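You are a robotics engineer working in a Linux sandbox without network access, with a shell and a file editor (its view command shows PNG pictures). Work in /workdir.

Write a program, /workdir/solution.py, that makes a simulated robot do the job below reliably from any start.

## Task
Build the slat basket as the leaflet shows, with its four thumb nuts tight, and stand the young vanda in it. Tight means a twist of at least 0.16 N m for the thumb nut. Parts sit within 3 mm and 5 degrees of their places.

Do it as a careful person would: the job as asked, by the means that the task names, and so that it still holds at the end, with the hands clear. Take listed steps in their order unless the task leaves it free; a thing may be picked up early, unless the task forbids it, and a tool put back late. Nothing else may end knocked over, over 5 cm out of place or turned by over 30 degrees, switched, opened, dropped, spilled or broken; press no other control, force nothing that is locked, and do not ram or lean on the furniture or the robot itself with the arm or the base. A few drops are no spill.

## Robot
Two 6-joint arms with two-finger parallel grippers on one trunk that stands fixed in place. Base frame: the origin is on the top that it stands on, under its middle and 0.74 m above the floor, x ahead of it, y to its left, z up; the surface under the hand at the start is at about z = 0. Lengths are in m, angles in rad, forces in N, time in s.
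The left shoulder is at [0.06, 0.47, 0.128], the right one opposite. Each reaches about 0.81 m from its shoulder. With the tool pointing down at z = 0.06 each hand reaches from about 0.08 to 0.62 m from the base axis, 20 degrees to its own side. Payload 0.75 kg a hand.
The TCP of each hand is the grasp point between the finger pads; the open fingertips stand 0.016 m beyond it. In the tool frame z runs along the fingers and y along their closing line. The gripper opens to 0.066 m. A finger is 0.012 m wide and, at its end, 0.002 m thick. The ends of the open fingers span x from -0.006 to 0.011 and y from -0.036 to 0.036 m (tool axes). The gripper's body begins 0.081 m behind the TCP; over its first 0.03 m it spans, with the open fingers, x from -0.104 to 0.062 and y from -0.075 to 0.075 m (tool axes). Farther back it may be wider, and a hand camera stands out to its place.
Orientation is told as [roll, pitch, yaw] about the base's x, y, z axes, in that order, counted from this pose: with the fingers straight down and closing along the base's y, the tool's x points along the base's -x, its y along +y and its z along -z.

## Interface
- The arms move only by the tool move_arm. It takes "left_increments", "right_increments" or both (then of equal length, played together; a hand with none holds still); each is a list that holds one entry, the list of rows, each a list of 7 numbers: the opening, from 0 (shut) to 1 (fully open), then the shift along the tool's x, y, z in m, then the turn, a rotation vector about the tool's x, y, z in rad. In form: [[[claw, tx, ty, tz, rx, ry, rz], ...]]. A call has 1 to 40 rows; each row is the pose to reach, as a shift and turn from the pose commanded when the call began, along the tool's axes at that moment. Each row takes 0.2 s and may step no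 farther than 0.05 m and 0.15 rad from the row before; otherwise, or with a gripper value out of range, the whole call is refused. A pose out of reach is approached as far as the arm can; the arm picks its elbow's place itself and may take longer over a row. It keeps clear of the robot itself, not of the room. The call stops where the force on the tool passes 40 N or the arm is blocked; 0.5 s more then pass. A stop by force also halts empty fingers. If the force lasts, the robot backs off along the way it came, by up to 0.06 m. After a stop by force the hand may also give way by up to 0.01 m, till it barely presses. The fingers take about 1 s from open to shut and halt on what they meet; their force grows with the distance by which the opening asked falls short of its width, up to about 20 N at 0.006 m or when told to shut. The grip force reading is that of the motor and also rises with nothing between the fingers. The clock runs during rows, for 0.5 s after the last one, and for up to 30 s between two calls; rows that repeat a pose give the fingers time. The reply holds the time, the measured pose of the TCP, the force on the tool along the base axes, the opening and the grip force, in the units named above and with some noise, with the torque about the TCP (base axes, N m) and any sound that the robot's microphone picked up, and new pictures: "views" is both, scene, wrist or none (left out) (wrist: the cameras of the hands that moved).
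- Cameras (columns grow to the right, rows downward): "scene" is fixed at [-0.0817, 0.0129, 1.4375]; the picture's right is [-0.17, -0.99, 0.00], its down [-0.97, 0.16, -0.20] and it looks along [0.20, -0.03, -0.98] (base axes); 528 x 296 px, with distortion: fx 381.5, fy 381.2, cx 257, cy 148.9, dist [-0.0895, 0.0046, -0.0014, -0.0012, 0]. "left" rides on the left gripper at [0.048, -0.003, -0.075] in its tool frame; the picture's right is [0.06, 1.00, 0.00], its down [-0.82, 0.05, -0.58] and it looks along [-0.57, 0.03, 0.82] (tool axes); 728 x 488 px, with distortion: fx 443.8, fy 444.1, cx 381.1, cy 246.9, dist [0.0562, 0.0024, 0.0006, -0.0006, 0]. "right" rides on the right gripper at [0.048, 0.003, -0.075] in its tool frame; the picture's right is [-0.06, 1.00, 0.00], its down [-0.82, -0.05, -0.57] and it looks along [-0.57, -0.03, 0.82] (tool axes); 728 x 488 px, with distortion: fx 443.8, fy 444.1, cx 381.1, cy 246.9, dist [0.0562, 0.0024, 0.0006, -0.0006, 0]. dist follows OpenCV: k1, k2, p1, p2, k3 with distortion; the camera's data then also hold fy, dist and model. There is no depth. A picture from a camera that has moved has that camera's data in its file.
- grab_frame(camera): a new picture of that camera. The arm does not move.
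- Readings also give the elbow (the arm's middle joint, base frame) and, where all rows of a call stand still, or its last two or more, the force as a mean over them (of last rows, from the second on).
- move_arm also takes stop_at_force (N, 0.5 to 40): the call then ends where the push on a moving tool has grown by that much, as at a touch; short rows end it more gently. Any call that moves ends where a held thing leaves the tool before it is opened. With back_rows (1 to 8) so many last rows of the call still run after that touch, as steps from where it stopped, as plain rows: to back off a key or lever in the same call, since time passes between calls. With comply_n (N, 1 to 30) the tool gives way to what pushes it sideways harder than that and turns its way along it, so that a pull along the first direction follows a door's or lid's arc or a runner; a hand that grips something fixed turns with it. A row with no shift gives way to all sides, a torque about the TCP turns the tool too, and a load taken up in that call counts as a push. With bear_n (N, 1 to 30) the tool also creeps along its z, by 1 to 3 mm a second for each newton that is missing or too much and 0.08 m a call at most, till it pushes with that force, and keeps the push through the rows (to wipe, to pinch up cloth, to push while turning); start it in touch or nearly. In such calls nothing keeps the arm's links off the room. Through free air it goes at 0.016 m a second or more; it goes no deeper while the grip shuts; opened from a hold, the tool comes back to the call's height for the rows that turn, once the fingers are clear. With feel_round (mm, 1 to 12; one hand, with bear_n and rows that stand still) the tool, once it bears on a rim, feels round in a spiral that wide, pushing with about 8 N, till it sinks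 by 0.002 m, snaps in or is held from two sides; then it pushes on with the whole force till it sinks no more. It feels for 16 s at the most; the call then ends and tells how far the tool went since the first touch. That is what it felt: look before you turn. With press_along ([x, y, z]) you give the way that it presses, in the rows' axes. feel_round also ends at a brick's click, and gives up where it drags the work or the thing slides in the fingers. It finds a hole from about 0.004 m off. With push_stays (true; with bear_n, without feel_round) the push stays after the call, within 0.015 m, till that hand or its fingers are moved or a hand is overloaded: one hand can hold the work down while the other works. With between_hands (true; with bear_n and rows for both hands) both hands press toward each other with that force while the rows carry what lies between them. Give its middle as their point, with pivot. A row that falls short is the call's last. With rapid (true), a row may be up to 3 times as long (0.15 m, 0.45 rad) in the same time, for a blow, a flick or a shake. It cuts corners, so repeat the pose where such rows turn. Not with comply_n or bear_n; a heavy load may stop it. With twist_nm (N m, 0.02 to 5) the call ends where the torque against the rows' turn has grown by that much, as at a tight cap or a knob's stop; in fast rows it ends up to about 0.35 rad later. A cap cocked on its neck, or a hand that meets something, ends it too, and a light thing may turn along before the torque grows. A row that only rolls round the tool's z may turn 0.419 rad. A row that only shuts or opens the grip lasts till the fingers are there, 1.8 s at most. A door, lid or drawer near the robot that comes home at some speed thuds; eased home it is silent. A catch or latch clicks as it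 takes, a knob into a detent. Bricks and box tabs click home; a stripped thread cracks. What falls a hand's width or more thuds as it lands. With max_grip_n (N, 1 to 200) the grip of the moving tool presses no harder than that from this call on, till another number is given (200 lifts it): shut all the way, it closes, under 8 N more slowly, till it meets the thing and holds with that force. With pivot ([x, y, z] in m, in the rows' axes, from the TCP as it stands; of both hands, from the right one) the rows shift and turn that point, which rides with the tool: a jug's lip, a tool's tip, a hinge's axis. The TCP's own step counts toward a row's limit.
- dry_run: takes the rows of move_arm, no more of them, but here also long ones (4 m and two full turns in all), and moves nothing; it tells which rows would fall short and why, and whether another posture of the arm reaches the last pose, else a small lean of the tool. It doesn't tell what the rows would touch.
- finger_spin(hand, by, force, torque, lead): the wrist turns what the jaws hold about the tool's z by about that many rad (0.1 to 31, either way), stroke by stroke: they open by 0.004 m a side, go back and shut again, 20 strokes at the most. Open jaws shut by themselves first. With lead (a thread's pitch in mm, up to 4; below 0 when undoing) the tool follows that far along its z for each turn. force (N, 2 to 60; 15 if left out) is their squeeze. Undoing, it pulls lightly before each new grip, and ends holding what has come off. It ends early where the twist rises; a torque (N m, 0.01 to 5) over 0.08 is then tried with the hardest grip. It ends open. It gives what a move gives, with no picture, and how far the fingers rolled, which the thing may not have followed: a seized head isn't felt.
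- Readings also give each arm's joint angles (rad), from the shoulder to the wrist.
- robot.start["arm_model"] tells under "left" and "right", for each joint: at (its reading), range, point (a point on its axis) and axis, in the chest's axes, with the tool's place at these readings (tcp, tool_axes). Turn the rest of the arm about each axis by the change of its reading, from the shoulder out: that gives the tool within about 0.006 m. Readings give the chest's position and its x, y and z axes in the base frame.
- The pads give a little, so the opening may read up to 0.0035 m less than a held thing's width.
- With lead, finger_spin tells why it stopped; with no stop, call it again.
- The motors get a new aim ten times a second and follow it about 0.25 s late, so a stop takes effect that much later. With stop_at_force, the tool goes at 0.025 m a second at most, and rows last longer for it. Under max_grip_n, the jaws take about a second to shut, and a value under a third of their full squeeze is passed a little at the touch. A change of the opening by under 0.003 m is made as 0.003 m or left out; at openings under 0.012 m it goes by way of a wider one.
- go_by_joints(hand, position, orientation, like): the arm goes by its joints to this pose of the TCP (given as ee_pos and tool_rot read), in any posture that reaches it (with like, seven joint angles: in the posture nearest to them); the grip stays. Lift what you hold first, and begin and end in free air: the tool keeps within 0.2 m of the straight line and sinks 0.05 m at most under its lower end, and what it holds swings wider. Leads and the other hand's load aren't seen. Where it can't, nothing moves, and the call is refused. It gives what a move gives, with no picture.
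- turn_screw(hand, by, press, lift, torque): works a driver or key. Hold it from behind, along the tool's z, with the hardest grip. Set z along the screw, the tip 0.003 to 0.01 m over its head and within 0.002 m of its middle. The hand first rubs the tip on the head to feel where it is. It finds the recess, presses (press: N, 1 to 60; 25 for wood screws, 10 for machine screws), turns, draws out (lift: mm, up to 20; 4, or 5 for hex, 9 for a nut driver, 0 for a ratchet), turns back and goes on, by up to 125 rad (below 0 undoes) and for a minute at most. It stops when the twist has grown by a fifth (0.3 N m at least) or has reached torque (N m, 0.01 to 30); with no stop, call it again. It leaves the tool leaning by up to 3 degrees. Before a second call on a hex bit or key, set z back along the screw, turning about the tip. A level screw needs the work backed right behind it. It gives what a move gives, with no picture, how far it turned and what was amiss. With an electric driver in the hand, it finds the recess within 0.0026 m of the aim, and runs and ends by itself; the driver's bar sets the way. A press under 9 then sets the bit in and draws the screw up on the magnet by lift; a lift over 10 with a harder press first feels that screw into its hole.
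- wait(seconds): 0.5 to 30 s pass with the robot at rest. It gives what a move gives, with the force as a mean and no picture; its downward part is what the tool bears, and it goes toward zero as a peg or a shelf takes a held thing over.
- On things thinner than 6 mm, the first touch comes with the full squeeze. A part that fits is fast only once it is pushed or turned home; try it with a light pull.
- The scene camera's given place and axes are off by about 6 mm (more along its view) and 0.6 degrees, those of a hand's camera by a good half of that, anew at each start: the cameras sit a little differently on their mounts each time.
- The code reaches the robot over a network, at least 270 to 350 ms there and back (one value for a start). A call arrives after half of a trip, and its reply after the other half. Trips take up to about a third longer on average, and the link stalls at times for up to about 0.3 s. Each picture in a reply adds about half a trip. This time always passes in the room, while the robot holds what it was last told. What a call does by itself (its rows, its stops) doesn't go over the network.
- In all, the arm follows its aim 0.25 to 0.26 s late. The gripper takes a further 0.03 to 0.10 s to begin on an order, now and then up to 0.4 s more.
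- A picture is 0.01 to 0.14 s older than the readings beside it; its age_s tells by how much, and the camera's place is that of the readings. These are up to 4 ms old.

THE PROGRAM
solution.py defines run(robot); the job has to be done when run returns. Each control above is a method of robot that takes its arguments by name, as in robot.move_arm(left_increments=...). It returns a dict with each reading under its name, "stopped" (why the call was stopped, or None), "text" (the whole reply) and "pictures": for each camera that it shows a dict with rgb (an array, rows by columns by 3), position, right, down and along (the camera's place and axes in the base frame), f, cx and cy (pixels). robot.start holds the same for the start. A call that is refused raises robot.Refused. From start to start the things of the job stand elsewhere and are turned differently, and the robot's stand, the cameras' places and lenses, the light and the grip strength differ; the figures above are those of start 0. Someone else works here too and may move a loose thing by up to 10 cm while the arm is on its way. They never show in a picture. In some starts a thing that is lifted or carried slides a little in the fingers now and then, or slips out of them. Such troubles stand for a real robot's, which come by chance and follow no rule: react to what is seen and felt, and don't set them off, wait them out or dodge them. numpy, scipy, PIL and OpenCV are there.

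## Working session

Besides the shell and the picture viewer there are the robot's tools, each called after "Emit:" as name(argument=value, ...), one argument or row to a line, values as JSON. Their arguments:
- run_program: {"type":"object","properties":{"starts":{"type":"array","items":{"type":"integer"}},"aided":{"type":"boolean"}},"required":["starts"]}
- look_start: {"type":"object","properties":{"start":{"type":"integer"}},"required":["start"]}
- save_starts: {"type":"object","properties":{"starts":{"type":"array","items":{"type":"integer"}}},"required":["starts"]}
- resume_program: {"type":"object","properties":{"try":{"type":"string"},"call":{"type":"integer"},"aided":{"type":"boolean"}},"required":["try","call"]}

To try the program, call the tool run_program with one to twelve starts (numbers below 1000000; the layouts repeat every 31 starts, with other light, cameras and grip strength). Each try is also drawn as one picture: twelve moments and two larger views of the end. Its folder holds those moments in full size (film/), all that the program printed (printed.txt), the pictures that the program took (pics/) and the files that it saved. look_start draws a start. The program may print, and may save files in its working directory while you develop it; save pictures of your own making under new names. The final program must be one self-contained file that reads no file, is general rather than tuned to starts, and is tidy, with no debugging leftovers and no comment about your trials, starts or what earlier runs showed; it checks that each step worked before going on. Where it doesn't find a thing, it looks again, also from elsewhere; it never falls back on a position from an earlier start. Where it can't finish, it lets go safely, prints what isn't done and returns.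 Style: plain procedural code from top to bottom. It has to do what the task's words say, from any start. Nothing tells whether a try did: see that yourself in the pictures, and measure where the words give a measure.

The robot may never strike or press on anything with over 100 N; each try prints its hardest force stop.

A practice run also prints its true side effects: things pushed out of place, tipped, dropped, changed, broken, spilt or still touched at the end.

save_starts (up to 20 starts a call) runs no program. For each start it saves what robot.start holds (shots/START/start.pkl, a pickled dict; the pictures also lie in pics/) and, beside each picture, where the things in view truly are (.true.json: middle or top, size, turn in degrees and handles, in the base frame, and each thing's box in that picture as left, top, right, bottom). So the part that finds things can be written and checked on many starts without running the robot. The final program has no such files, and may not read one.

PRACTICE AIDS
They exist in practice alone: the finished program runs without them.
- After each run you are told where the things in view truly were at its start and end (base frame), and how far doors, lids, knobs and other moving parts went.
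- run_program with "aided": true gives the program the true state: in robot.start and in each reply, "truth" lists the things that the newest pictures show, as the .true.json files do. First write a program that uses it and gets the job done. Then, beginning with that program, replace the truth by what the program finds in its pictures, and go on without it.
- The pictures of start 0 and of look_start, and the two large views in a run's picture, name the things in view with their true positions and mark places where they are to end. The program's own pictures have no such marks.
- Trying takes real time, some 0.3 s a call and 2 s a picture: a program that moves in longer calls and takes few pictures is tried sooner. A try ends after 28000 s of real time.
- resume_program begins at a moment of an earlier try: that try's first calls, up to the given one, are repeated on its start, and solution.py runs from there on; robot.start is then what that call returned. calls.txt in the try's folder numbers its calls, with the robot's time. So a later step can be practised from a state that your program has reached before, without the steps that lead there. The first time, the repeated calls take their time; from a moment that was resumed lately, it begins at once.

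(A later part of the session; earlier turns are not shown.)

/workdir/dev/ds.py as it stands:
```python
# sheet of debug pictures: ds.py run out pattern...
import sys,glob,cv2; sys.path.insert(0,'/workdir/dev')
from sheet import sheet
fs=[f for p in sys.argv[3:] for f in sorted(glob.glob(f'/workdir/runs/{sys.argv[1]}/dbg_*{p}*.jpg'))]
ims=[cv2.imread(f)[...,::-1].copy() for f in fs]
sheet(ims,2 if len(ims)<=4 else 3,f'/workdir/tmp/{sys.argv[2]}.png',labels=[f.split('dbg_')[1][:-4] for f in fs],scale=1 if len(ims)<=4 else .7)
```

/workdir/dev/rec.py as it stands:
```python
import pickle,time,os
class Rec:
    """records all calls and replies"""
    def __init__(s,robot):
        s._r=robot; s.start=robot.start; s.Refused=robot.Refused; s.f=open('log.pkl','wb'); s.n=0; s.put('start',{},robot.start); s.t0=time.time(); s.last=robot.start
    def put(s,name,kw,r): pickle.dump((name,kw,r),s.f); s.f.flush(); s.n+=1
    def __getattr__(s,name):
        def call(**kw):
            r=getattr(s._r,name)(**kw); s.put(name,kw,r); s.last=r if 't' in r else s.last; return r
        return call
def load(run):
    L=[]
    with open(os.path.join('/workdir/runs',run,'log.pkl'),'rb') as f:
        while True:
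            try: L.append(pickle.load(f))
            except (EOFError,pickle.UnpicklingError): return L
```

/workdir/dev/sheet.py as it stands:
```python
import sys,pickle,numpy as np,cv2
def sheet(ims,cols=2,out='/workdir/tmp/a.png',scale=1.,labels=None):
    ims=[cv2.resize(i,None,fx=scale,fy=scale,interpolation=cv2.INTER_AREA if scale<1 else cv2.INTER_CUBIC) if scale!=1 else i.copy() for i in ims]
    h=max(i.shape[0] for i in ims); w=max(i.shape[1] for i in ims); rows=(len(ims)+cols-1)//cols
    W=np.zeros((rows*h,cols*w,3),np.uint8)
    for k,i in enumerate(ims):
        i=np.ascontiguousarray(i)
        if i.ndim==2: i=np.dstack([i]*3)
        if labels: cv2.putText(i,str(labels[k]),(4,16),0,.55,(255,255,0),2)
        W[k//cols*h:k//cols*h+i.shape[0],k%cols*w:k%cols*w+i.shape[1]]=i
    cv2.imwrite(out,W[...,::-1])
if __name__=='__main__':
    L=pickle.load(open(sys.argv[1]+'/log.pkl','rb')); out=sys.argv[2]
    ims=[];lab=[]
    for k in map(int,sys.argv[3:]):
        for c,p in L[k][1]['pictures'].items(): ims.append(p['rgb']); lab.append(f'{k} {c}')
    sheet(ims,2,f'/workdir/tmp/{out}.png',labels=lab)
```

Emit:
run_program(
  starts=[0,2,3,5,7,13],
)

```text
start 0: the program ran to its end; ended at 718 s after 296 calls; force stops 0; side effects: none; picture: runs/011_start0/film.png
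truly, at the start (base frame, m): dark slat middle [0.456, -0.209, 0.007], turned -1.0 degrees; dark slat middle [0.429, -0.162, 0.007], turned -1.0 degrees; pale slat middle [0.45, 0.315, 0.007], turned 154.0 degrees; pale slat middle [0.275, 0.216, 0.007], turned 0.0 degrees; pale slat middle [0.337, -0.1, 0.007], turned -16.0 degrees; pale slat middle [0.263, -0.154, 0.007], turned -1.0 degrees; dark slat middle [0.447, 0.196, 0.007], turned -7.0 degrees; dark slat middle [0.221, 0.398, 0.007], turned -175.0 degrees; pale slat middle [0.107, 0.175, 0.007], turned 157.0 degrees; pale slat middle [0.23, -0.295, 0.007], turned 178.0 degrees; pale slat middle [0.214, -0.197, 0.007], turned -3.0 degrees; pale slat middle [0.24, 0.256, 0.007], turned 1.0 degrees; hanger strap middle [0.288, 0.316, 0.03], turned -8.0 degrees; hanger strap middle [0.262, -0.249, 0.03], turned 175.0 degrees; young vanda middle [0.295, -0.412, 0.1], turned -68.0 degrees; thumb nut middle [0.375, 0.144, 0.006], turned -80.0 degrees
truly, at the end (base frame, m): dark slat middle [0.353, -0.032, 0.063], turned 0.0 degrees; dark slat middle [0.293, 0.029, 0.021], turned -90.0 degrees; pale slat middle [0.412, 0.029, 0.077], turned 90.0 degrees; pale slat middle [0.353, 0.089, 0.09], turned 180.0 degrees; pale slat middle [0.294, 0.029, 0.049], turned -90.0 degrees; pale slat middle [0.353, -0.031, 0.035], turned 0.0 degrees; dark slat middle [0.413, 0.028, 0.021], turned -90.0 degrees; dark slat middle [0.353, 0.089, 0.063], turned 180.0 degrees; pale slat middle [0.353, 0.088, 0.035], turned 0.0 degrees; pale slat middle [0.352, -0.032, 0.09], turned 180.0 degrees; pale slat middle [0.294, 0.029, 0.077], turned 90.0 degrees; pale slat middle [0.413, 0.028, 0.049], turned -90.0 degrees; hanger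 strap middle [0.352, 0.088, 0.127], turned -180.0 degrees; hanger strap middle [0.356, -0.033, 0.135], turned -179.0 degrees; young vanda middle [0.295, -0.412, 0.1], turned -68.0 degrees; thumb nut middle [0.375, 0.144, 0.006], turned -80.0 degrees

start 2: the program ran to its end; ended at 375 s after 127 calls; force stops 0; side effects: none; picture: runs/011_start2/film.png
truly, at the start (base frame, m): dark slat middle [0.27, -0.413, 0.007], turned 31.0 degrees; dark slat middle [0.477, -0.018, 0.007], turned -89.0 degrees; pale slat middle [0.384, 0.281, 0.007], turned 86.0 degrees; pale slat middle [0.252, 0.066, 0.007], turned -88.0 degrees; pale slat middle [0.451, -0.338, 0.007], turned -76.0 degrees; pale slat middle [0.156, -0.08, 0.007], turned 4.0 degrees; dark slat middle [0.441, 0.16, 0.007], turned -12.0 degrees; dark slat middle [0.443, 0.088, 0.007], turned 2.0 degrees; pale slat middle [0.255, 0.359, 0.007], turned -156.0 degrees; pale slat middle [0.402, -0.207, 0.007], turned 178.0 degrees; pale slat middle [0.284, -0.148, 0.007], turned -12.0 degrees; pale slat middle [0.528, 0.324, 0.007], turned 2.0 degrees; hanger strap middle [0.278, 0.264, 0.03], turned 0.0 degrees; hanger strap middle [0.246, -0.264, 0.03], turned -3.0 degrees; young vanda middle [0.536, -0.375, 0.1], turned 96.0 degrees; thumb nut middle [0.484, 0.232, 0.006], turned 58.0 degrees
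truly, at the end (base frame, m): dark slat middle [0.415, -0.019, 0.021], turned 91.0 degrees; dark slat middle [0.477, -0.018, 0.007], turned -89.0 degrees; pale slat middle [0.354, 0.04, 0.035], turned 1.0 degrees; pale slat middle [0.252, 0.066, 0.007], turned -88.0 degrees; pale slat middle [0.451, -0.338, 0.007], turned -76.0 degrees; pale slat middle [0.414, -0.019, 0.049], turned -89.0 degrees; dark slat middle [0.295, -0.021, 0.021], turned -90.0 degrees; dark slat middle [0.443, 0.088, 0.007], turned 2.0 degrees; pale slat middle [0.273, 0.35, 0.008], turned -163.0 degrees; pale slat middle [0.354, -0.08, 0.035], turned 0.0 degrees; pale slat middle [0.284, -0.148, 0.007], turned -12.0 degrees; pale slat middle [0.528, 0.324, 0.007], turned 2.0 degrees; hanger strap middle [0.278, 0.264, 0.03], turned 0.0 degrees; hanger strap middle [0.246, -0.264, 0.03], turned -3.0 degrees; young vanda middle [0.536, -0.375, 0.1], turned 96.0 degrees; thumb nut middle [0.484, 0.232, 0.006], turned 58.0 degrees
Not done: layer 3

start 3: the program ran to its end; ended at 308 s after 113 calls; force stops 0; side effects: sb slat is still touched; picture: runs/011_start3/film.png
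truly, at the start (base frame, m): dark slat middle [0.404, -0.119, 0.007], turned -7.0 degrees; dark slat middle [0.357, -0.29, 0.007], turned -77.0 degrees; pale slat middle [0.461, 0.308, 0.007], turned 3.0 degrees; pale slat middle [0.171, 0.057, 0.007], turned 90.0 degrees; pale slat middle [0.443, -0.056, 0.007], turned -1.0 degrees; pale slat middle [0.22, -0.091, 0.007], turned -159.0 degrees; dark slat middle [0.439, 0.257, 0.007], turned 9.0 degrees; dark slat middle [0.373, 0.196, 0.007], turned 5.0 degrees; pale slat middle [0.486, 0.422, 0.007], turned -10.0 degrees; pale slat middle [0.376, -0.021, 0.007], turned 1.0 degrees; pale slat middle [0.233, -0.189, 0.007], turned 168.0 degrees; pale slat middle [0.225, 0.403, 0.007], turned 2.0 degrees; hanger strap middle [0.29, 0.309, 0.03], turned 125.0 degrees; hanger strap middle [0.252, -0.322, 0.03], turned 132.0 degrees; young vanda middle [0.574, -0.287, 0.1], turned 73.0 degrees; thumb nut middle [0.102, 0.082, 0.006], turned -54.0 degrees
truly, at the end (base frame, m): dark slat middle [0.404, -0.119, 0.007], turned -7.0 degrees; dark slat middle [0.357, -0.29, 0.007], turned -77.0 degrees; pale slat middle [0.354, 0.138, 0.035], turned 179.0 degrees; pale slat middle [0.171, 0.057, 0.007], turned 90.0 degrees; pale slat middle [0.443, -0.056, 0.007], turned -1.0 degrees; pale slat middle [0.22, -0.091, 0.007], turned -159.0 degrees; dark slat middle [0.293, 0.08, 0.021], turned -91.0 degrees; dark slat middle [0.413, 0.078, 0.021], turned -91.0 degrees; pale slat middle [0.352, 0.018, 0.035], turned 0.0 degrees; pale slat middle [0.376, -0.021, 0.007], turned 1.0 degrees; pale slat middle [0.233, -0.189, 0.007], turned 168.0 degrees; pale slat middle [0.22, 0.404, 0.065], turned 4.0 degrees; hanger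 strap middle [0.29, 0.309, 0.03], turned 125.0 degrees; hanger strap middle [0.252, -0.322, 0.03], turned 132.0 degrees; young vanda middle [0.574, -0.287, 0.1], turned 73.0 degrees; thumb nut middle [0.102, 0.082, 0.006], turned -54.0 degrees
Not done: layer 3

start 5: the program ran to its end; ended at 693 s after 289 calls; force stops 0; side effects: none; picture: runs/011_start5/film.png
truly, at the start (base frame, m): dark slat middle [0.448, -0.349, 0.007], turned 6.0 degrees; dark slat middle [0.38, -0.254, 0.007], turned -1.0 degrees; pale slat middle [0.456, 0.267, 0.007], turned 106.0 degrees; pale slat middle [0.246, 0.121, 0.007], turned 9.0 degrees; pale slat middle [0.443, -0.197, 0.007], turned -18.0 degrees; pale slat middle [0.065, -0.166, 0.007], turned 125.0 degrees; dark slat middle [0.428, 0.106, 0.007], turned -2.0 degrees; dark slat middle [0.431, 0.069, 0.007], turned 2.0 degrees; pale slat middle [0.481, -0.071, 0.007], turned 66.0 degrees; pale slat middle [0.218, -0.311, 0.007], turned -3.0 degrees; pale slat middle [0.228, -0.213, 0.007], turned 5.0 degrees; pale slat middle [0.278, 0.306, 0.007], turned 15.0 degrees; hanger strap middle [0.302, 0.196, 0.03], turned 18.0 degrees; hanger strap middle [0.176, -0.419, 0.03], turned 86.0 degrees; young vanda middle [0.408, -0.485, 0.1], turned -91.0 degrees; thumb nut middle [0.065, 0.077, 0.006], turned 36.0 degrees
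truly, at the end (base frame, m): dark slat middle [0.353, -0.131, 0.063], turned 0.0 degrees; dark slat middle [0.413, -0.071, 0.021], turned 90.0 degrees; pale slat middle [0.353, -0.011, 0.091], turned 180.0 degrees; pale slat middle [0.293, -0.071, 0.077], turned -90.0 degrees; pale slat middle [0.353, -0.012, 0.035], turned 180.0 degrees; pale slat middle [0.294, -0.071, 0.049], turned 90.0 degrees; dark slat middle [0.294, -0.071, 0.021], turned -90.0 degrees; dark slat middle [0.353, -0.011, 0.063], turned 180.0 degrees; pale slat middle [0.413, -0.071, 0.077], turned 90.0 degrees; pale slat middle [0.413, -0.071, 0.049], turned 90.0 degrees; pale slat middle [0.353, -0.131, 0.035], turned -1.0 degrees; pale slat middle [0.353, -0.131, 0.091], turned 0.0 degrees; hanger strap middle [0.302, 0.196, 0.03], turned 18.0 degrees; hanger strap middle [0.176, -0.419, 0.03], turned 86.0 degrees; young vanda middle [0.408, -0.485, 0.1], turned -91.0 degrees; thumb nut middle [0.065, 0.077, 0.006], turned 36.0 degrees
EXC     return self._answer()
           ~~~~~~~~~~~~^^
Refused: row 1 steps farther than a row can; nothing moved

start 7: the program ran to its end; ended at 859 s after 360 calls; force stops 0; side effects: sb hanger is still touched; picture: runs/011_start7/film.png
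truly, at the start (base frame, m): dark slat middle [0.439, -0.328, 0.007], turned 12.0 degrees; dark slat middle [0.449, -0.248, 0.007], turned -1.0 degrees; pale slat middle [0.51, -0.04, 0.007], turned -95.0 degrees; pale slat middle [0.236, 0.116, 0.007], turned -7.0 degrees; pale slat middle [0.448, -0.199, 0.007], turned 2.0 degrees; pale slat middle [0.287, -0.324, 0.007], turned -62.0 degrees; dark slat middle [0.395, 0.235, 0.007], turned -158.0 degrees; dark slat middle [0.443, 0.073, 0.007], turned -1.0 degrees; pale slat middle [0.166, 0.014, 0.007], turned -5.0 degrees; pale slat middle [0.308, -0.476, 0.007], turned -1.0 degrees; pale slat middle [0.177, -0.14, 0.007], turned 33.0 degrees; pale slat middle [0.221, 0.173, 0.007], turned 4.0 degrees; hanger strap middle [0.231, 0.266, 0.03], turned 35.0 degrees; hanger strap middle [0.107, -0.25, 0.03], turned 7.0 degrees; young vanda middle [0.476, -0.452, 0.1], turned 64.0 degrees; thumb nut middle [0.51, 0.233, 0.006], turned 7.0 degrees
truly, at the end (base frame, m): dark slat middle [0.414, -0.071, 0.021], turned 89.0 degrees; dark slat middle [0.295, -0.07, 0.021], turned -91.0 degrees; pale slat middle [0.355, -0.01, 0.09], turned -1.0 degrees; pale slat middle [0.295, -0.07, 0.077], turned -91.0 degrees; pale slat middle [0.414, -0.07, 0.077], turned -91.0 degrees; pale slat middle [0.414, -0.071, 0.049], turned 89.0 degrees; dark slat middle [0.354, -0.13, 0.063], turned 179.0 degrees; dark slat middle [0.355, -0.011, 0.063], turned -1.0 degrees; pale slat middle [0.354, -0.129, 0.09], turned 179.0 degrees; pale slat middle [0.354, -0.129, 0.035], turned 179.0 degrees; pale slat middle [0.295, -0.07, 0.049], turned 89.0 degrees; pale slat middle [0.356, -0.01, 0.035], turned 0.0 degrees; hanger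 strap middle [0.353, -0.011, 0.164], turned -178.0 degrees; hanger strap middle [0.354, -0.131, 0.127], turned 179.0 degrees; young vanda middle [0.476, -0.452, 0.1], turned 64.0 degrees; thumb nut middle [0.51, 0.233, 0.006], turned 7.0 degrees
Not done: layer 7

start 13: the program ran to its end; ended at 926 s after 329 calls; force stops 0; side effects: sb hanger is still touched; picture: runs/011_start13/film.png
truly, at the start (base frame, m): dark slat middle [0.447, 0.08, 0.007], turned 1.0 degrees; dark slat middle [0.44, -0.007, 0.007], turned -3.0 degrees; pale slat middle [0.42, 0.509, 0.007], turned -152.0 degrees; pale slat middle [0.251, 0.36, 0.007], turned 5.0 degrees; pale slat middle [0.44, -0.08, 0.007], turned -29.0 degrees; pale slat middle [0.222, -0.01, 0.007], turned 3.0 degrees; dark slat middle [0.233, 0.557, 0.007], turned -60.0 degrees; dark slat middle [0.433, 0.343, 0.007], turned 7.0 degrees; pale slat middle [0.224, 0.302, 0.007], turned -14.0 degrees; pale slat middle [0.263, -0.052, 0.007], turned 1.0 degrees; pale slat middle [0.192, 0.07, 0.007], turned -1.0 degrees; pale slat middle [0.268, 0.412, 0.007], turned 1.0 degrees; hanger strap middle [0.259, 0.451, 0.03], turned 5.0 degrees; hanger strap middle [0.202, -0.134, 0.03], turned 143.0 degrees; young vanda middle [0.559, -0.197, 0.1], turned 0.0 degrees; thumb nut middle [0.139, 0.359, 0.006], turned 36.0 degrees
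truly, at the end (base frame, m): dark slat middle [0.353, 0.116, 0.063], turned -180.0 degrees; dark slat middle [0.353, 0.236, 0.063], turned 0.0 degrees; pale slat middle [0.353, 0.235, 0.035], turned -180.0 degrees; pale slat middle [0.413, 0.176, 0.049], turned 90.0 degrees; pale slat middle [0.353, 0.115, 0.091], turned 0.0 degrees; pale slat middle [0.293, 0.174, 0.077], turned 90.0 degrees; dark slat middle [0.294, 0.175, 0.021], turned -90.0 degrees; dark slat middle [0.414, 0.175, 0.021], turned 90.0 degrees; pale slat middle [0.293, 0.174, 0.049], turned 90.0 degrees; pale slat middle [0.413, 0.175, 0.077], turned 90.0 degrees; pale slat middle [0.353, 0.116, 0.035], turned 0.0 degrees; pale slat middle [0.352, 0.236, 0.091], turned 0.0 degrees; hanger strap middle [0.354, 0.118, 0.15], turned 179.0 degrees; hanger strap middle [0.202, -0.134, 0.03], turned 143.0 degrees; young vanda middle [0.559, -0.197, 0.1], turned 0.0 degrees; thumb nut middle [0.139, 0.359, 0.006], turned 36.0 degrees
Not done: layer 7
```

```bash
cd /workdir; for s in 2 3; do echo "=== $s"; tail -22 runs/011_start$s/dbg.txt | cut -c1-200; done; echo === 5; tail -32 runs/011_start5/dbg.txt | cut -c1-200
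```

```text
=== 2
105 306s PLAN pale 4 right 6 1.07 grip [-24.    0.   19.4] lean 0.05 drop 0.00
107 322s take right pale 6 True [-0.2  0.3 -1.1]
110 327s lowered [1.  0.8 0.5]
111 329s gripped 15.00
112 331s held 143 0.97 [-0.2  0.1 -1.3  8.4  8.1 -1.7] [0.1 2.5]
113 337s held 143 0.92 [-0.   0.1 -0.1  6.  -0.6 -0.5] [0.1 2.6]
113 337s basket fit 252 0.90 [ 0.2 -0.6  0.5 -2.6 -3.7  0.2]
113 337s   aim [ 0.4 -0.1  0.5 -0.1] [ 0.1 -0.1]
114 340s   sink 21.98 got 23.54 lead [  0.5 -11.   -8.5   1.8   2.8  -1.3] [ -8.3 -10.4  -2.4]
115 341s held 143 0.97 [-0.1  0.   0.2  0.4  1.7 -0.4] [0.1 2.5]
115 341s engage -10.97 [-0.3 -0.2 -0.7 -0.2] [-7.8 -9.3 -1.2]
116 344s seated 1.17 [0.1 1.1] [0.9 0.6 4. ]
116 344s seated 1.17 [0.1 1.1] [0.9 0.6 4. ]
119 350s basket fit 589 0.85 [-1.1  0.1  0.2 -4.1  0.9  0.6]
119 350s verify 235 0.77 [  0.9  -0.5   0.3 -37.1   3.9   0.6] base [350.6 -21.9   7.1]
119 350s CHECKPOINT p5 cpu 13
119 350s PLAN pale 5 left 15 0.00 grip [-24.    0.   19.1] lean -0.05 drop 0.00
121 362s take left pale 15 True [ 0.1  0.1 -1.2]
124 368s lowered [0.1 0.  0.5]
125 370s gripped 15.00
126 372s held 122 0.98 [-0.1  0.2 -0.5 -2.7 -5.9 -1.9] [0.1 3.3]
127 375s STOPPED stopped in row 5 (left hand): the held thing left the tool; the commanded pose is now the measured one
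=== 3
96 271s   aim [-0.9 -0.  -0.9  0.9] [ 0.2 -0.4]
97 272s     change [ 0.   0.   0.   2.3 -3.6 -8.2] got [ 0.1 -0.3 -0.1  2.6 -9.2 -9. ]
97 272s   aim [ 0.9 -0.8  0.9 -0.9] [-0.3 -0.1]
98 274s     change [ 0.  -0.   0.   0.   5.6  0.9] got [ 0.3 -0.4  1.  -0.8  0.1  0.5]
98 274s   aim [ 0.7 -0.6  0.7 -0.7] [-0.2 -0.1]
99 275s     change [ 0.  -0.   0.   0.   4.2  0.9] got [-0.3  0.1  0.2  0.7  0.4 -0.4]
99 275s   aim [ 0.6 -0.5  0.6 -0.6] [-0.2 -0.1]
100 276s     change [ 0.  -0.   0.   0.   3.6  0.9] got [-0.2  1.3 -1.  -0.3  5.6  4.7]
101 278s   sink 21.34 got 15.03 lead [ 0.3  3.3 -7.1 -1.2  0.7  1.4] [-2.6  3.4  4.2]
102 280s   sink 6.92 got 6.14 lead [ 0.2 -1.5 -7.9 -0.9  5.5  3.7] [ 1.  -0.6  4. ]
103 281s held 147 0.95 [-0.1 -0.   0.1 -1.8  5.1  0.7] [0.1 3.2]
103 281s engage -8.10 [-0.6  0.6 -0.6  0.4] [ 1.7 -1.1  4.5]
104 284s seated 0.21 [ 0.7 -1.4] [ 0.9 -0.4  2.4]
104 284s seated 0.21 [ 0.7 -1.4] [ 0.9 -0.4  2.4]
107 290s basket fit 511 0.77 [-0.4 -2.   0.1 -1.5 -0.5 -5.4]
107 290s verify 160 0.94 [ 0.1 -0.2 -0.3  0.4  2.1 -1. ] base [354.1  77.8 -21.4]
107 290s CHECKPOINT p4 cpu 13
107 290s PLAN pale 4 left 16 0.70 grip [-24.    0.   19.1] lean -0.05 drop 0.00
108 299s take left pale 16 True [ 0.1 -0.  -4.1]
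111 304s lowered [ 0.1  0.1 -0.1]
112 306s gripped 14.80
113 308s held 87 1.00 [   0.4    0.7   13.   -15.4 -502.    21.9] [0.2 9.2]
=== 5
  File "solution.py", line 6, in run
    try: m_job.run(robot)
         ~~~~~~~~~^^^^^^^
  File "/workdir/dev/m_job.py", line 68, in run
    build(job)
    ~~~~~^^^^^
  File "/workdir/dev/m_job.py", line 56, in build
    if not set_bar(job, LAYERS[layer], layer_seats(layer)[len(job.placed) % 2]):
           ~~~~~~~^^^^^^^^^^^^^^^^^^^^^^^^^^^^^^^^^^^^^^^^^^^^^^^^^^^^^^^^^^^^^
  File "/workdir/dev/m_job.py", line 42, in set_bar
    if take(job, arm, plan.thing, plan.end, plan.grip) and thread_on(job, arm, plan.seat, plan.drop):
       ~~~~^^^^^^^^^^^^^^^^^^^^^^^^^^^^^^^^^^^^^^^^^^^
  File "/workdir/dev/m_part.py", line 130, in take
    straight(job, arm, shift(z=HOVER) @ tool_pose(job, arm), look=True)
    ~~~~~~~~^^^^^^^^^^^^^^^^^^^^^^^^^^^^^^^^^^^^^^^^^^^^^^^^^^^^^^^^^^^
  File "/workdir/dev/m_move.py", line 110, in straight
    return len(path) > 0 and follow(job, arm, path, step, **options)
                             ~~~~~~^^^^^^^^^^^^^^^^^^^^^^^^^^^^^^^^^
  File "/workdir/dev/m_move.py", line 72, in follow
    reply = play_rows(job, arm, commands + commands[-1:] * (last + (last and look)), views='wrist' if look and last else 'none', **options)
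  File "/workdir/dev/m_move.py", line 28, in play_rows
    reply = take_readings(job, job.robot.move_arm(**options))
                               ~~~~~~~~~~~~~~~~~~^^^^^^^^^^^
  File "/workdir/dev/rec.py", line 9, in call
    r=getattr(s._r,name)(**kw); s.put(name,kw,r); s.last=r if 't' in r else s.last; return r
           ~~~~~~~~~~~~^^
Refused: row 1 steps farther than a row can; nothing moved
```

```bash
cd /workdir; sed -n '/CHECKPOINT p12/,$p' runs/011_start0/dbg.txt | cut -c1-200
```

```text
257 630s CHECKPOINT p12 cpu 21
257 630s PLAN strap 12 right 21 0.91 grip [-18.   0.  54.] lean -0.31 drop 0.00
259 641s take right strap 21 True [ 0.1 -0.  -0.1]
262 646s lowered [ 1.  -1.  -0.2]
263 648s gripped 2.00
264 650s held 138 0.75 [ 1.6  0.2 -0.2  0.2  2.6  2.7] [0.1 7.3]
265 654s held 138 0.78 [-1.6  0.4  0.2  8.8 -6.1  1.3] [0.1 7.5]
265 654s basket fit 215 0.84 [ -0.2   0.1   0.2 -10.6   0.6  -2.3]
265 654s   aim [-0.7 -0.4 -0.6 -0.4] [0.5 0.7]
266 656s     change [ 0.   0.   0.  -1.7 -2.6  1.1] got [-0.2  5.3 -9.  -3.8  0.1  1. ]
266 656s   aim [1.2 0.9 1.2 1. ] [0.2 0.7]
267 657s     change [ 0.  -0.   0.   2.9  5.5 -2.4] got [ 0.4 -0.   0.2  5.4 -0.   1.6]
267 657s   aim [-0.1  1.6 -0.1  1.8] [0.5 0.5]
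268 658s     change [ 0.   0.   0.  -3.5  5.4 -3.6] got [ -1.   -0.8   1.8   1.2   1.6 -11. ]
268 658s   aim [-0.4  0.9 -0.3  0.1] [0.6 0.7]
269 659s     change [ 0.   0.   0.  -2.7  1.8  7. ] got [ 0.1  0.7 -2.6 -1.2 13.5 -0.2]
269 659s   aim [-1.4 -1.8 -1.4 -2.2] [0.9 1.3]
270 660s     change [ 0.   0.   0.  -1.7 -9.2  6.7] got [  0.3   1.   -0.4  -6.8 -17.1  11.6]
270 660s   aim [1.9 1.3 1.9 1.5] [0.1 0.6]
271 662s     change [ 0.  -0.   0.   4.3  8.3 -4.7] got [-0.4  1.5 -0.9  4.2  7.1 -2.6]
271 662s   aim [0.5 0.2 0.5 0.5] [0.5 0.8]
272 663s     change [ 0.  -0.   0.   1.1  1.9 -2.7] got [-0.2  0.   3.5  0.8 -0.7  0.8]
272 663s   aim [ 0.  -0.3  0.   0.1] [0.5 0.8]
273 665s   sink 19.79 got 12.85 lead [ 0.6 -1.5 -6.5  6.   0.8 -2.3] [ -5.9 -11.4   1.1]
274 667s   sink 7.04 got 5.11 lead [ 3.9 -3.6 -4.5  5.4  0.8 -2.4] [1.7 1.7 3.5]
275 668s   sink 2.55 got 2.06 lead [ 6.7 -2.7 -4.2  3.1  2.7  4.2] [-3.1 -6.6  2.4]
276 669s held 132 0.70 [ -1.8  -0.8  -2.5 -43.2 -36.   18.4] [0.2 8.9]
276 669s engage -8.04 [ 5.  -1.2  5.1 -2.5] [1.  0.2 6.2]
276 669s seated 4.96 [ 4.8 -2.3] [1.  0.2 6.2]
276 669s seated 4.96 [ 4.8 -2.3] [1.  0.2 6.2]
279 676s basket fit 384 0.81 [-0.9 -0.8  0.1 -4.1 -2.5 -8.5]
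279 676s verify 294 0.67 [ -0.2   0.3   3.4  -4.6  -4.3 -17.4] base [352.5  29.5  -2.6]
279 676s CHECKPOINT p13 cpu 22
279 676s PLAN strap 13 left 14 1.10 grip [-18.   0.  54.] lean -0.31 drop 0.00
281 685s take left strap 14 True [ 0.  -0.1 -0.2]
284 691s lowered [-0.1  0.3 -0.9]
285 692s gripped 3.00
286 694s held 144 0.78 [ -0.    0.1  -0.7  -7.6 -10.3  -4.1] [0.1 6.4]
287 702s held 144 0.75 [-0.1  0.   0.3  1.7  5.6 -0.1] [0.1 6.5]
287 702s basket fit 121 0.83 [ -0.4  -0.2   0.1 -25.9   0.   -0.1]
287 702s   aim [1.  2.1 1.  1.5] [-0.2  0.2]
288 704s     change [ 0.  -0.   0.  -7.6 -4.6  4.8] got [ -2.6   0.6   2.5 -13.8  -7.2  13.1]
288 704s   aim [-2.3 -1.9 -2.3 -0.6] [0.3 0.7]
289 705s     change [  0.    0.    0.   12.    0.  -12.4] got [ -0.9   1.4  -0.6  21.7   1.4 -21.8]
289 705s   aim [1.6 1.  1.6 0.2] [-0.7  0.3]
290 706s     change [ 0.  -0.   0.  -7.8  0.   8.3] got [ 0.   3.4  0.8 -7.   0.1  6.6]
290 706s   aim [0.1 0.3 0.1 0.1] [-0.3  0.4]
291 708s   sink 15.84 got 13.77 lead [-2.  -5.4 -9.2  2.3  2.3 -2.4] [-0.9  3.8  0.9]
292 709s held 143 0.83 [ -0.7   0.1   1.1   1.8 -13.6   2.5] [0.1 6.2]
292 709s engage -5.83 [0.4 0.2 0.4 0.5] [-2.3  2.8  0. ]
293 711s seated -0.63 [ 1.  -0.6] [ 3.2 -4.2  7.7]
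293 711s seated -0.63 [ 1.  -0.6] [ 3.2 -4.2  7.7]
296 718s basket fit 438 0.84 [-0.1  0.1  0.4 -0.8  0.5 -2.7]
296 718s verify 147 0.90 [-0.9 -0.5 -0.5 -0.9  1.   8.5] base [352.3  29.5  -5.4]
```

```bash
cd /workdir; python3 dev/ds.py 011_start0 a 265_held 276_held 279_verify 292_held; python3 dev/ds.py 011_start3 b 113_held 103_held; for s in 7 13; do echo == $s; sed -n '/CHECKPOINT p12/,$p' runs/011_start$s/dbg.txt | grep -v -e change -e '  aim' -e sink| cut -c1-150; done
```

```text
== 7
292 720s CHECKPOINT p12 cpu 27
292 720s PLAN strap 12 right 1 1.10 grip [-18.   0.  54.] lean -0.31 drop 0.00
294 728s take right strap 1 True [0.1 0.  0. ]
297 733s lowered [ 0.4  0.5 -0.1]
298 734s gripped 2.70
299 737s held 135 0.74 [  0.8   0.   -0.6   3.2 -12.    4.4] [0.2 7.6]
300 745s held 141 0.74 [  1.9  -0.5  -2.5  -2.9  81.8 -16.3] [0.2 7.5]
300 745s basket fit 137 0.73 [-0.5 -0.4  0.4 -4.4  3.4 -0.8]
313 763s held 139 0.76 [ -4.5   0.8   1.5  21.3 -12.4  -6.5] [0.1 7. ]
313 763s engage -0.82 [5.3 3.2 5.3 3.1] [-6.2 -6.  12.6]
315 767s held 135 0.76 [ -0.1  -0.9  -0.3 -22.9  -2.3   3.8] [0.1 7.7]
315 767s basket fit 195 0.81 [ 0.   0.2 -0.2  6.5  0.8 -0.3]
323 779s held 132 0.73 [ 1.3  0.4 -1.4  8.1 15.5 -2.7] [0.1 7.6]
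323 779s engage -11.83 [ 0.3 -0.1  0.3 -0.3] [-2.9 -5.2 -0.6]
323 779s seated 1.17 [-0.1 -0.7] [-2.9 -5.2 -0.6]
323 779s seated 1.17 [-0.1 -0.7] [-2.9 -5.2 -0.6]
326 785s basket fit 420 0.88 [0.3 0.  0.3 2.5 1.2 0.4]
326 785s verify 249 0.93 [ -0.2  -0.7  -0.3   2.1 -16.5  -0.7] base [358.6 -65.6  -2.8]
326 785s CHECKPOINT p13 cpu 29
326 785s PLAN strap 13 left 12 0.94 grip [-18.   0.  54.] lean -0.41 drop 0.00
328 796s take left strap 12 True [ 0.  -0.1 -0.7]
331 802s lowered [ 0.4 -1.   0.1]
332 803s gripped 2.70
333 806s held 116 0.66 [ -1.7   0.9  -0.6  16.  -45.8  -2.2] [0.2 9.1]
335 816s held 146 0.68 [ 1.1 -0.2 -0.3 36.1 32.7 -0.1] [0.1 6. ]
335 816s basket fit 105 0.97 [-0.7  0.4  0.3  2.1  0.5 -1.3]
344 831s held 137 0.69 [  0.5  -0.6  -1.2 -28.9  58.8  17.9] [0.2 6.6]
344 831s engage 0.94 [-0.4  2.2 -0.1 -0. ] [-4.3  8.5 -1.9]
346 835s held 143 0.66 [-0.8  0.9 -0.7 55.5 -1.  12.5] [0.1 5.5]
346 835s basket fit 171 0.88 [  0.   -0.   -0.5 -12.8   0.6   2.8]
359 856s held 127 0.69 [-0.   0.6 -0.3 49.8 14.   6.9] [0.1 5.3]
359 856s engage 2.55 [-0.7  0.6 -0.7  0.3] [-6.  13.1 -4. ]
== 13
322 904s CHECKPOINT p12 cpu 34
322 904s PLAN strap 12 left 8 1.10 grip [-18.   0.  54.] lean -0.31 drop 0.00
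323 907s take left strap 8 True [-0.   0.  -0.2]
326 913s lowered [-0.8 -0.1  0.7]
327 914s gripped 1.70
328 917s held 135 0.80 [  0.6  -0.8  -0.6 -17.3  -3.1  -6.3] [0.1 6.7]
329 925s held 117 0.58 [-5.4 -0.5 -1.8 16.9 58.  -4.9] [0.2 8.8]
```

View /workdir/tmp/a.png

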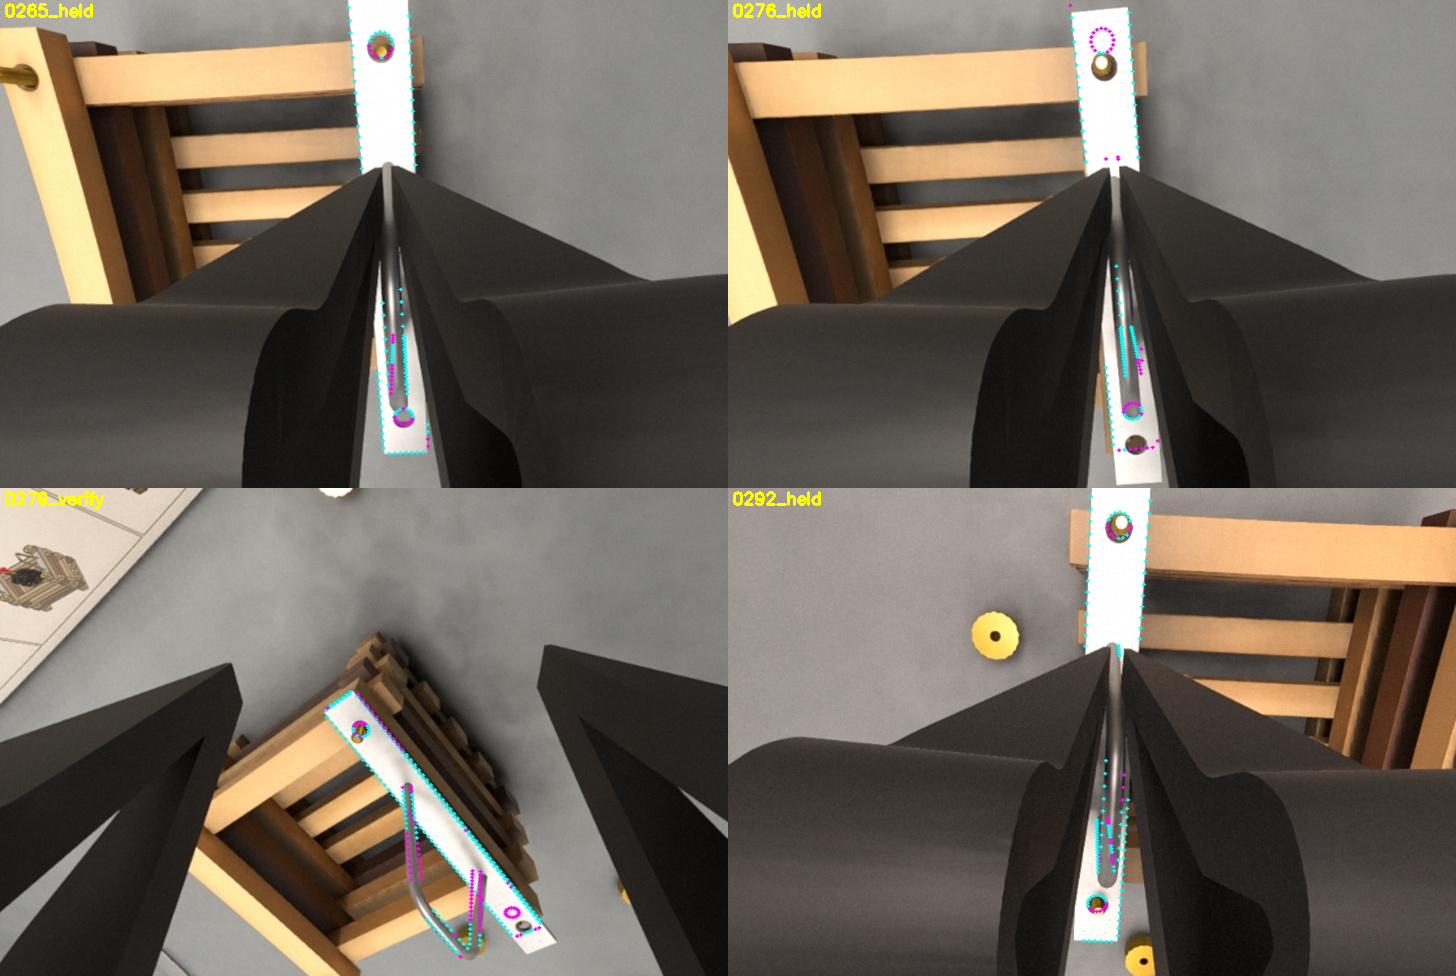

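View /workdir/tmp/b.png

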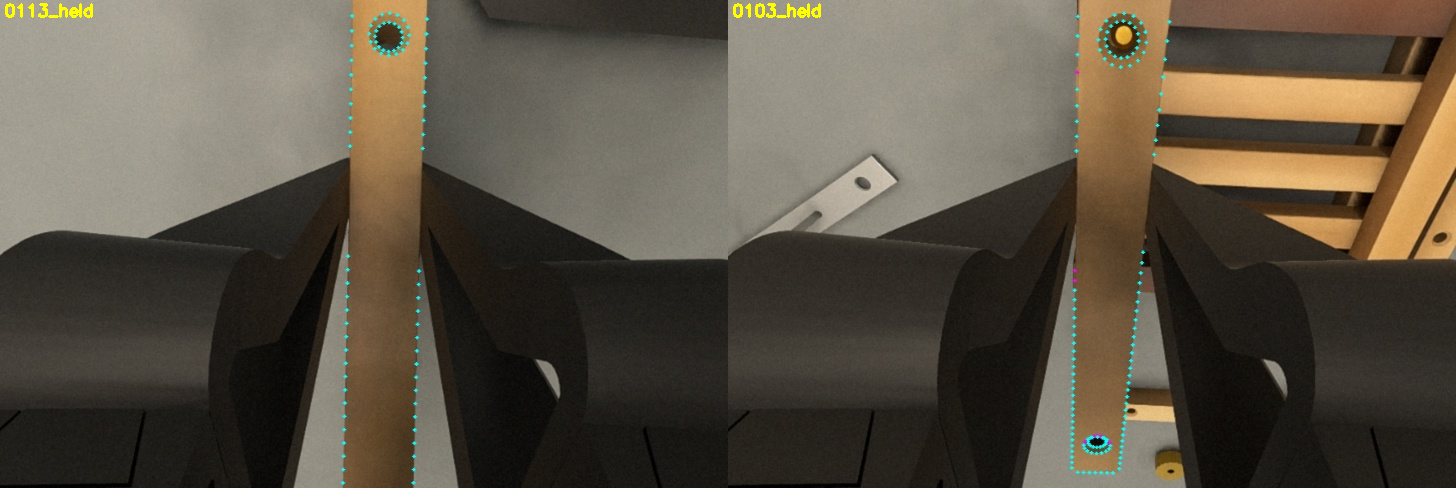

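```bash
cd /workdir; cat > tmp/st.py <<'E'
import sys,re,glob,numpy as np
np.set_printoptions(suppress=True,linewidth=200,precision=1)
for d in sorted(glob.glob(f'/workdir/runs/{sys.argv[1]}_*')):
    print('==',d[-9:]); n=0; out=[]
    for l in open(d+'/dbg.txt'):
        w=l.split()
        if len(w)<3: continue
        v=[np.array(x.split(),float) for x in re.findall(r'\[([-\d\. e+]+)\]',l)]
        if w[2]=='CHECKPOINT': n=w[3]
        if n in('p12','p13'): continue
        if w[2]=='held' and v and (np.abs(v[0][:3]).max()>2.5 or np.abs(v[0][3:]).max()>40 or float(w[4])<.8): print(' ',n,l.strip())
        if w[2]=='engage' and float(w[3])>-4: print(' ',n,l.strip())
        if w[2]=='verify' and (float(w[4])<.8 or np.abs(v[0][:3]).max()>1.2): print(' ',n,l.strip())
        if w[2] in('STOPPED','LOST','NO','handover','forget'): print(' ',n,l.strip()[:150])
        if w[2]=='take' and (w[6]!='True' or np.abs(v[0][:2]).max()>2): print(' ',n,l.strip())
        if w[2]=='verify': out.append(v[1])
    print('  base',out[0],out[-1])
E
python3 tmp/st.py 011
```

```text
== 11_start0
  p1 52 188s forget strap 1 4 True [ 260.9 -247. ]
  p3 98 293s held 138 0.95 [-0.5  0.1 -1.4  6.5 49.4  0.9] [0.1 2.8]
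  p7 168 444s held 77 1.00 [   1.4    1.2    8.    -7.6 -312.6   36.3] [0.1 9. ]
  p9 203 516s forget strap 20 1 True [ 227.3 -244. ]
  base [352.7  30.4  -1.7] [353.6  30.4   7. ]
== 1_start13
  p0 38 158s STOPPED stopped in row 7 (left hand): the held thing left the tool; the commanded pose is now the measured one
  p0 38 158s LOST 0.00
  p1 66 247s take left dark 20 False [0. 0. 0.]
  p1 82 318s STOPPED stopped in row 7 (left hand): the held thing left the tool; the commanded pose is now the measured one
  p1 82 318s LOST 0.00
  p3 136 483s take left pale 10 True [ 0.5  2.4 -1.9]
  p3 157 522s verify 237 0.76 [-0.5 -0.3  0.8 -0.  -3.4  0.2] base [353.3 175.  -11.5]
  p5 178 572s STOPPED stopped in row 7 (left hand): the held thing left the tool; the commanded pose is now the measured one
  p5 178 572s LOST 0.00
  p8 243 748s take left pale 2 True [ 0.6 -3.6 -1.3]
  p11 305 877s held 80 0.93 [-0.4 -0.1  1.4  3.5 65.9  6.7] [0.3 6.6]
  p11 305 877s engage -2.91 [ 1.3 -1.7  1.1 -0. ] [-4.2  3.   1.9]
  base [353.1 176.7  -8.3] [352.7 174.3  -8.3]
== 11_start2
  p4 119 350s verify 235 0.77 [  0.9  -0.5   0.3 -37.1   3.9   0.6] base [350.6 -21.9   7.1]
  p5 127 375s STOPPED stopped in row 5 (left hand): the held thing left the tool; the commanded pose is now the measured one
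  base [350.5 -24.   -1.4] [350.6 -21.9   7.1]
== 11_start3
  p4 113 308s held 87 1.00 [   0.4    0.7   13.   -15.4 -502.    21.9] [0.2 9.2]
  base [355.4  79.5  -9.8] [354.1  77.8 -21.4]
== 11_start5
  0 18 73s forget pale 10 1 False [ 447.9 -508.9]
  p0 46 157s verify 205 0.88 [  1.3  -0.2  -0.9 -32.4  -2.7   1.6] base [353.  -70.8  -0.1]
  p7 185 462s verify 247 0.79 [-0.   0.3 -0.2 -2.6  0.5 -0.4] base [353.2 -72.6  -5.1]
  p8 202 500s verify 224 0.71 [  0.7  -0.4  -0.4 -11.9   3.    1.7] base [353.5 -72.5  -8. ]
  p10 221 543s handover ('left', 16, np.float64(0.0), array([110., -40.]))
  p10 222 552s take left pale 16 False [-0. -0.  0.]
  p10 222 552s handover ('left', 17, np.float64(0.0), array([130., -20.]))
  base [353.  -70.8  -0.1] [352.7 -71.6  -5.2]
== 11_start7
  0 14 52s forget pale 6 1 False [ 511.7 -494.9]
  p0 37 151s held 132 0.90 [-0.5  0.3 -2.9 17.  69.8  1.5] [0.2 2.5]
  p1 51 180s forget dark 9 3 True [ 454.6 -243. ]
  p1 51 180s take right dark 9 False [ 0.  0. -0.]
  p2 67 221s take right pale 2 True [-1.5  5.  -0.6]
  p4 116 334s held 131 0.95 [-0.7 -0.  -1.7 13.4 65.1 -8.9] [0.1 2.8]
  p5 136 373s held 127 0.94 [ 0.9 -0.  -1.7  7.7 60.3 -4.4] [0.1 3. ]
  p6 151 398s handover ('left', 18, np.float64(0.0), array([210.,  60.]))
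  p8 207 527s take right pale 4 True [-3.4 -2.2  1.1]
  p8 222 557s verify 247 0.82 [-0.2 -0.7  1.6 15.1 13.   2.3] base [358.1 -66.5   7.6]
  p11 262 651s handover ('left', 11, np.float64(5.31022029921082), array([170.,  40.]))
  p11 264 661s take left pale 11 True [-2.5 -1.2 -5.8]
  p11 269 670s held 136 0.85 [-2.6 -1.2  0.9 85.7  4.7 50.8] [0.2 1.6]
  base [358.1 -65.8  10.8] [358.5 -65.4  -2.5]
```

```bash
cd /workdir; grep -h -A12 "gripped" runs/011_start2/dbg.txt | tail -5 >/dev/null; python3 - <<'E'
import sys; sys.path.insert(0,'dev')
from rec import load
L=load('011_start2')
for n,k,r in L[125:128]:
    print(n,{a:(b if 'incr' not in a else len(b[0])) for a,b in k.items()}); print(r['text'][:900])
L=load('011_start5')
for n,k,r in L[-3:]:
    print(n,{a:(b if 'incr' not in a else b[0][0]) for a,b in k.items()}); print(r['text'][:300])
E
tail -42 runs/011_start5/dbg.txt | head -12 | cut -c1-200
```

```text
move_arm {'views': 'none', 'left_increments': 2}
t: 369.7
left_ee_pos: [0.2772, 0.3667, 0.0195]
left_tool_rot: [0.011, 0.063, -2.715]
left_force: [2.9, -2.7, 4.6]
left_mean force: [2.3, -2.1, 3.6]
left_moment: [0.15, 0.26, -0.03]
left_grip_width: 0.015
left_gripper_force: 28.1
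left_joint angles: [0.48, -0.127, 0.0, 2.494, -0.065, 0.73, -2.19]
left_elbow: [0.0789, 0.46, 0.4332]
right_ee_pos: [0.2977, -0.3607, 0.3342]
right_tool_rot: [0.005, 0.189, 0.0]
right_force: [4.4, 2.1, 2.2]
right_mean force: [4.24, 2.01, 2.21]
right_moment: [-0.02, -0.09, -0.06]
right_grip_width: 0.0655
right_gripper_force: 0.0
right_joint angles: [0.375, -0.159, 0.0, 1.401, 0.084, 2.072, 0.408]
right_elbow: [0.071, -0.466, 0.4341]
left joints allow a turn about the tool's z of: [0.873, -5.236]
chest position: [0.0001, -0.0001, 0.128]
chest axes: [[1.0, 0.0, 0.0], [0.0, 1.0, 0.0], [0.0, 0.0, 1.0]]
move_arm {'views': 'wrist', 'left_increments': 7}
t: 372.1
left_ee_pos: [0.28, 0.3661, 0.0677]
left_tool_rot: [0.018, 0.065, -2.71]
left_force: [-0.3, -0.2, -7.0]
left_mean force: [-0.41, -0.6, -6.25]
left_moment: [-0.03, -0.23, -0.05]
left_grip_width: 0.015
left_gripper_force: 27.9
left_joint angles: [0.475, -0.253, 0.0, 2.412, -0.051, 0.93, -2.206]
left_elbow: [0.0438, 0.478, 0.4332]
right_ee_pos: [0.2976, -0.3607, 0.3343]
right_tool_rot: [0.005, 0.189, 0.0]
right_force: [2.7, 2.1, 1.5]
right_mean force: [3.6, 1.85, 1.52]
right_moment: [0.01, -0.07, -0.03]
right_grip_width: 0.0655
right_gripper_force: 0.1
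right_joint angles: [0.375, -0.159, 0.0, 1.401, 0.084, 2.072, 0.408]
right_elbow: [0.07, -0.4659, 0.434]
left joints allow a turn about the tool's z of: [0.698, -5.236]
chest position: [0.0001, -0.0001, 0.128]
chest axes: [[1.0, 0.0, 0.0], [0.0, 1.0, 0.0], [0.0, 0.0, 1.0]]
move_arm {'views': 'wrist', 'left_increments': 17}
t: 374.6
left_ee_pos: [0.3146, 0.2856, 0.1188]
left_tool_rot: [0.03, 0.059, -2.484]
left_force: [2.3, -2.3, 2.0]
left_moment: [0.21, 0.1, -0.01]
left_grip_width: 0.0
left_gripper_force: 21.9
left_joint angles: [0.658, -0.103, 0.0, 2.066, -0.054, 1.134, -1.806]
left_elbow: [0.082, 0.4532, 0.4331]
right_ee_pos: [0.2974, -0.3608, 0.3343]
right_tool_rot: [0.005, 0.189, 0.0]
right_force: [1.8, 1.1, 1.4]
right_moment: [-0.07, 0.14, 0.03]
right_grip_width: 0.0655
right_gripper_force: 0.0
right_joint angles: [0.375, -0.159, 0.0, 1.401, 0.086, 2.072, 0.408]
right_elbow: [0.07, -0.4659, 0.434]
left joints allow a turn about the tool's z of: [1.222, -4.712]
chest position: [0.0001, -0.0001, 0.128]
chest axes: [[1.0, 0.0, 0.0], [0.0, 1.0, 0.0], [0.0, 0.0, 1.0]]
stopped in row 5 (left hand): the held thing left the tool; the commanded pose is now the measured one
move_arm {'views': 'none', 'right_increments': [0.25757575757575757, 0.009862176419080881, -0.00230901965495664, -0.017653527300708682, 0.008329324445921929, -0.008197510716185854, 0.02194191207976305]}
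t: 688.2
left_ee_pos: [0.2988, 0.3628, 0.3341]
left_tool_rot: [-0.005, 0.183, 0.005]
left_force: [4.9, -2.0, 2.5]
left_moment: [0.0, -0.21, 0.04]
left_grip_width: 0.0658
left_gripper_force: 0.1
left_joint angles: [0.368, -0.161, 0.0, 1.401, 0.082, 2.068, 0.405]
left_elbow: [0.0699, 0.466, 0.434]
rig
move_arm {'views': 'none', 'right_increments': [0.25757575757575757, 0.013813041660999448, -0.0024656890277767463, -0.02103661491119052, 0.009055729630986038, -0.0014977057157838773, 0.029308363432863867]}
t: 690.5
left_ee_pos: [0.2986, 0.363, 0.3342]
left_tool_rot: [-0.005, 0.183, 0.005]
left_force: [4.7, -2.4, 3.1]
left_moment: [-0.01, -0.16, 0.02]
left_grip_width: 0.0658
left_gripper_force: 0.1
left_joint angles: [0.368, -0.161, 0.0, 1.403, 0.082, 2.068, 0.405]
left_elbow: [0.0699, 0.466, 0.434]
ri
move_arm {'views': 'none', 'right_increments': [0.0, 0.0, 0.0, 0.0, -1.0346035490431297e-18, -8.895076008292889e-18, 6.0863211482514695e-19]}
t: 692.0
left_ee_pos: [0.2984, 0.3629, 0.3341]
left_tool_rot: [-0.005, 0.183, 0.005]
left_force: [4.4, -2.3, 2.1]
left_mean force: [4.33, -2.07, 2.12]
left_moment: [-0.02, -0.15, 0.03]
left_grip_width: 0.0658
left_gripper_force: 0.1
left_joint angles: [0.367, -0.161, 0.0, 1.403, 0.082, 2.068, 0.405]
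279 670s seated -0.28 [-0.7  1. ] [ 2.2 -5.2  5.2]
279 670s seated -0.28 [-0.7  1. ] [ 2.2 -5.2  5.2]
282 675s basket fit 372 0.91 [-0.4  1.1 -0.3  3.9 -0.1  2.3]
282 675s verify 236 0.89 [-0.6  0.4 -0.2  5.2 -0.4  0. ] base [352.7 -71.6  -5.2]
282 675s CHECKPOINT p12 cpu 24
282 675s PLAN strap 12 right 1 1.86 grip [-18.   0.  54.] lean -0.51 drop 0.00
284 684s take right strap 1 True [-0.1 -0.6 -5.8]
287 690s lowered [ 1.4 -1.4 42. ]
288 692s gripped 0.00
288 692s Traceback (most recent call last):
  File "solution.py", line 6, in run
    try: m_job.run(robot)
```

```bash
cd /workdir; python3 - <<'E'
import sys; sys.path.insert(0,'dev')
from rec import load
L=load('011_start5')
for n,k,r in L[284:289]:
    print(n,r['stopped'],r['right_ee_pos'],r['right_tool_rot'],r['right_joint angles'] if 'right_joint angles' in r else '', r['right_force'], '|', r['text'].split('chest axes')[1][56:400])
print([k for k in r])
import glob
for s in (0,2,3,5,7,13):
    L=load(f'011_start{s}')
    for i,(n,k,r) in enumerate(L):
        t=r.get('text','')
        if 'chest axes' in t:
            x=t.split('chest axes')[1].split('\n',1)[1:] 
            if x and x[0].strip(): print(s,i,x[0].strip()[:200].replace('\n',' / '))
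E
```

```text
move_arm None [0.1819, -0.4347, 0.1021] [-0.049, 0.531, 1.504] [0.855, -0.457, 0.0, 2.55, -0.354, 1.466, -0.55] [4.1, 4.1, 1.3] | 
move_arm None [0.182, -0.4344, 0.1022] [-0.052, 0.527, 1.511] [0.86, -0.463, 0.0, 2.552, -0.356, 1.464, -0.553] [3.7, 2.5, -0.4] | 
move_arm None [0.1817, -0.4356, 0.0934] [-0.056, 0.53, 1.505] [0.859, -0.443, 0.0, 2.573, -0.36, 1.428, -0.534] [0.9, 1.7, 3.4] | 
move_arm None [0.1809, -0.4383, 0.0954] [-0.068, 0.54, 1.494] [0.862, -0.454, 0.0, 2.576, -0.368, 1.44, -0.524] [0.5, 0.6, 3.8] | 
move_arm None [0.1807, -0.4384, 0.0952] [-0.066, 0.539, 1.494] [0.862, -0.454, 0.0, 2.578, -0.368, 1.44, -0.524] [1.4, -0.3, 2.0] | 
['stopped', 'text', 't', 'left_ee_pos', 'left_tool_rot', 'left_force', 'left_mean force', 'left_moment', 'left_grip_width', 'left_gripper_force', 'left_joint angles', 'left_elbow', 'right_ee_pos', 'right_tool_rot', 'right_force', 'right_mean force', 'right_moment', 'right_grip_width', 'right_gripper_force', 'right_joint angles', 'right_elbow', "right joints allow a turn about the tool's z of", 'chest position', 'chest axes', 'pictures']
2 127 stopped in row 5 (left hand): the held thing left the tool; the commanded pose is now the measured one
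13 38 stopped in row 7 (left hand): the held thing left the tool; the commanded pose is now the measured one
13 82 stopped in row 7 (left hand): the held thing left the tool; the commanded pose is now the measured one
13 178 stopped in row 7 (left hand): the held thing left the tool; the commanded pose is now the measured one
```

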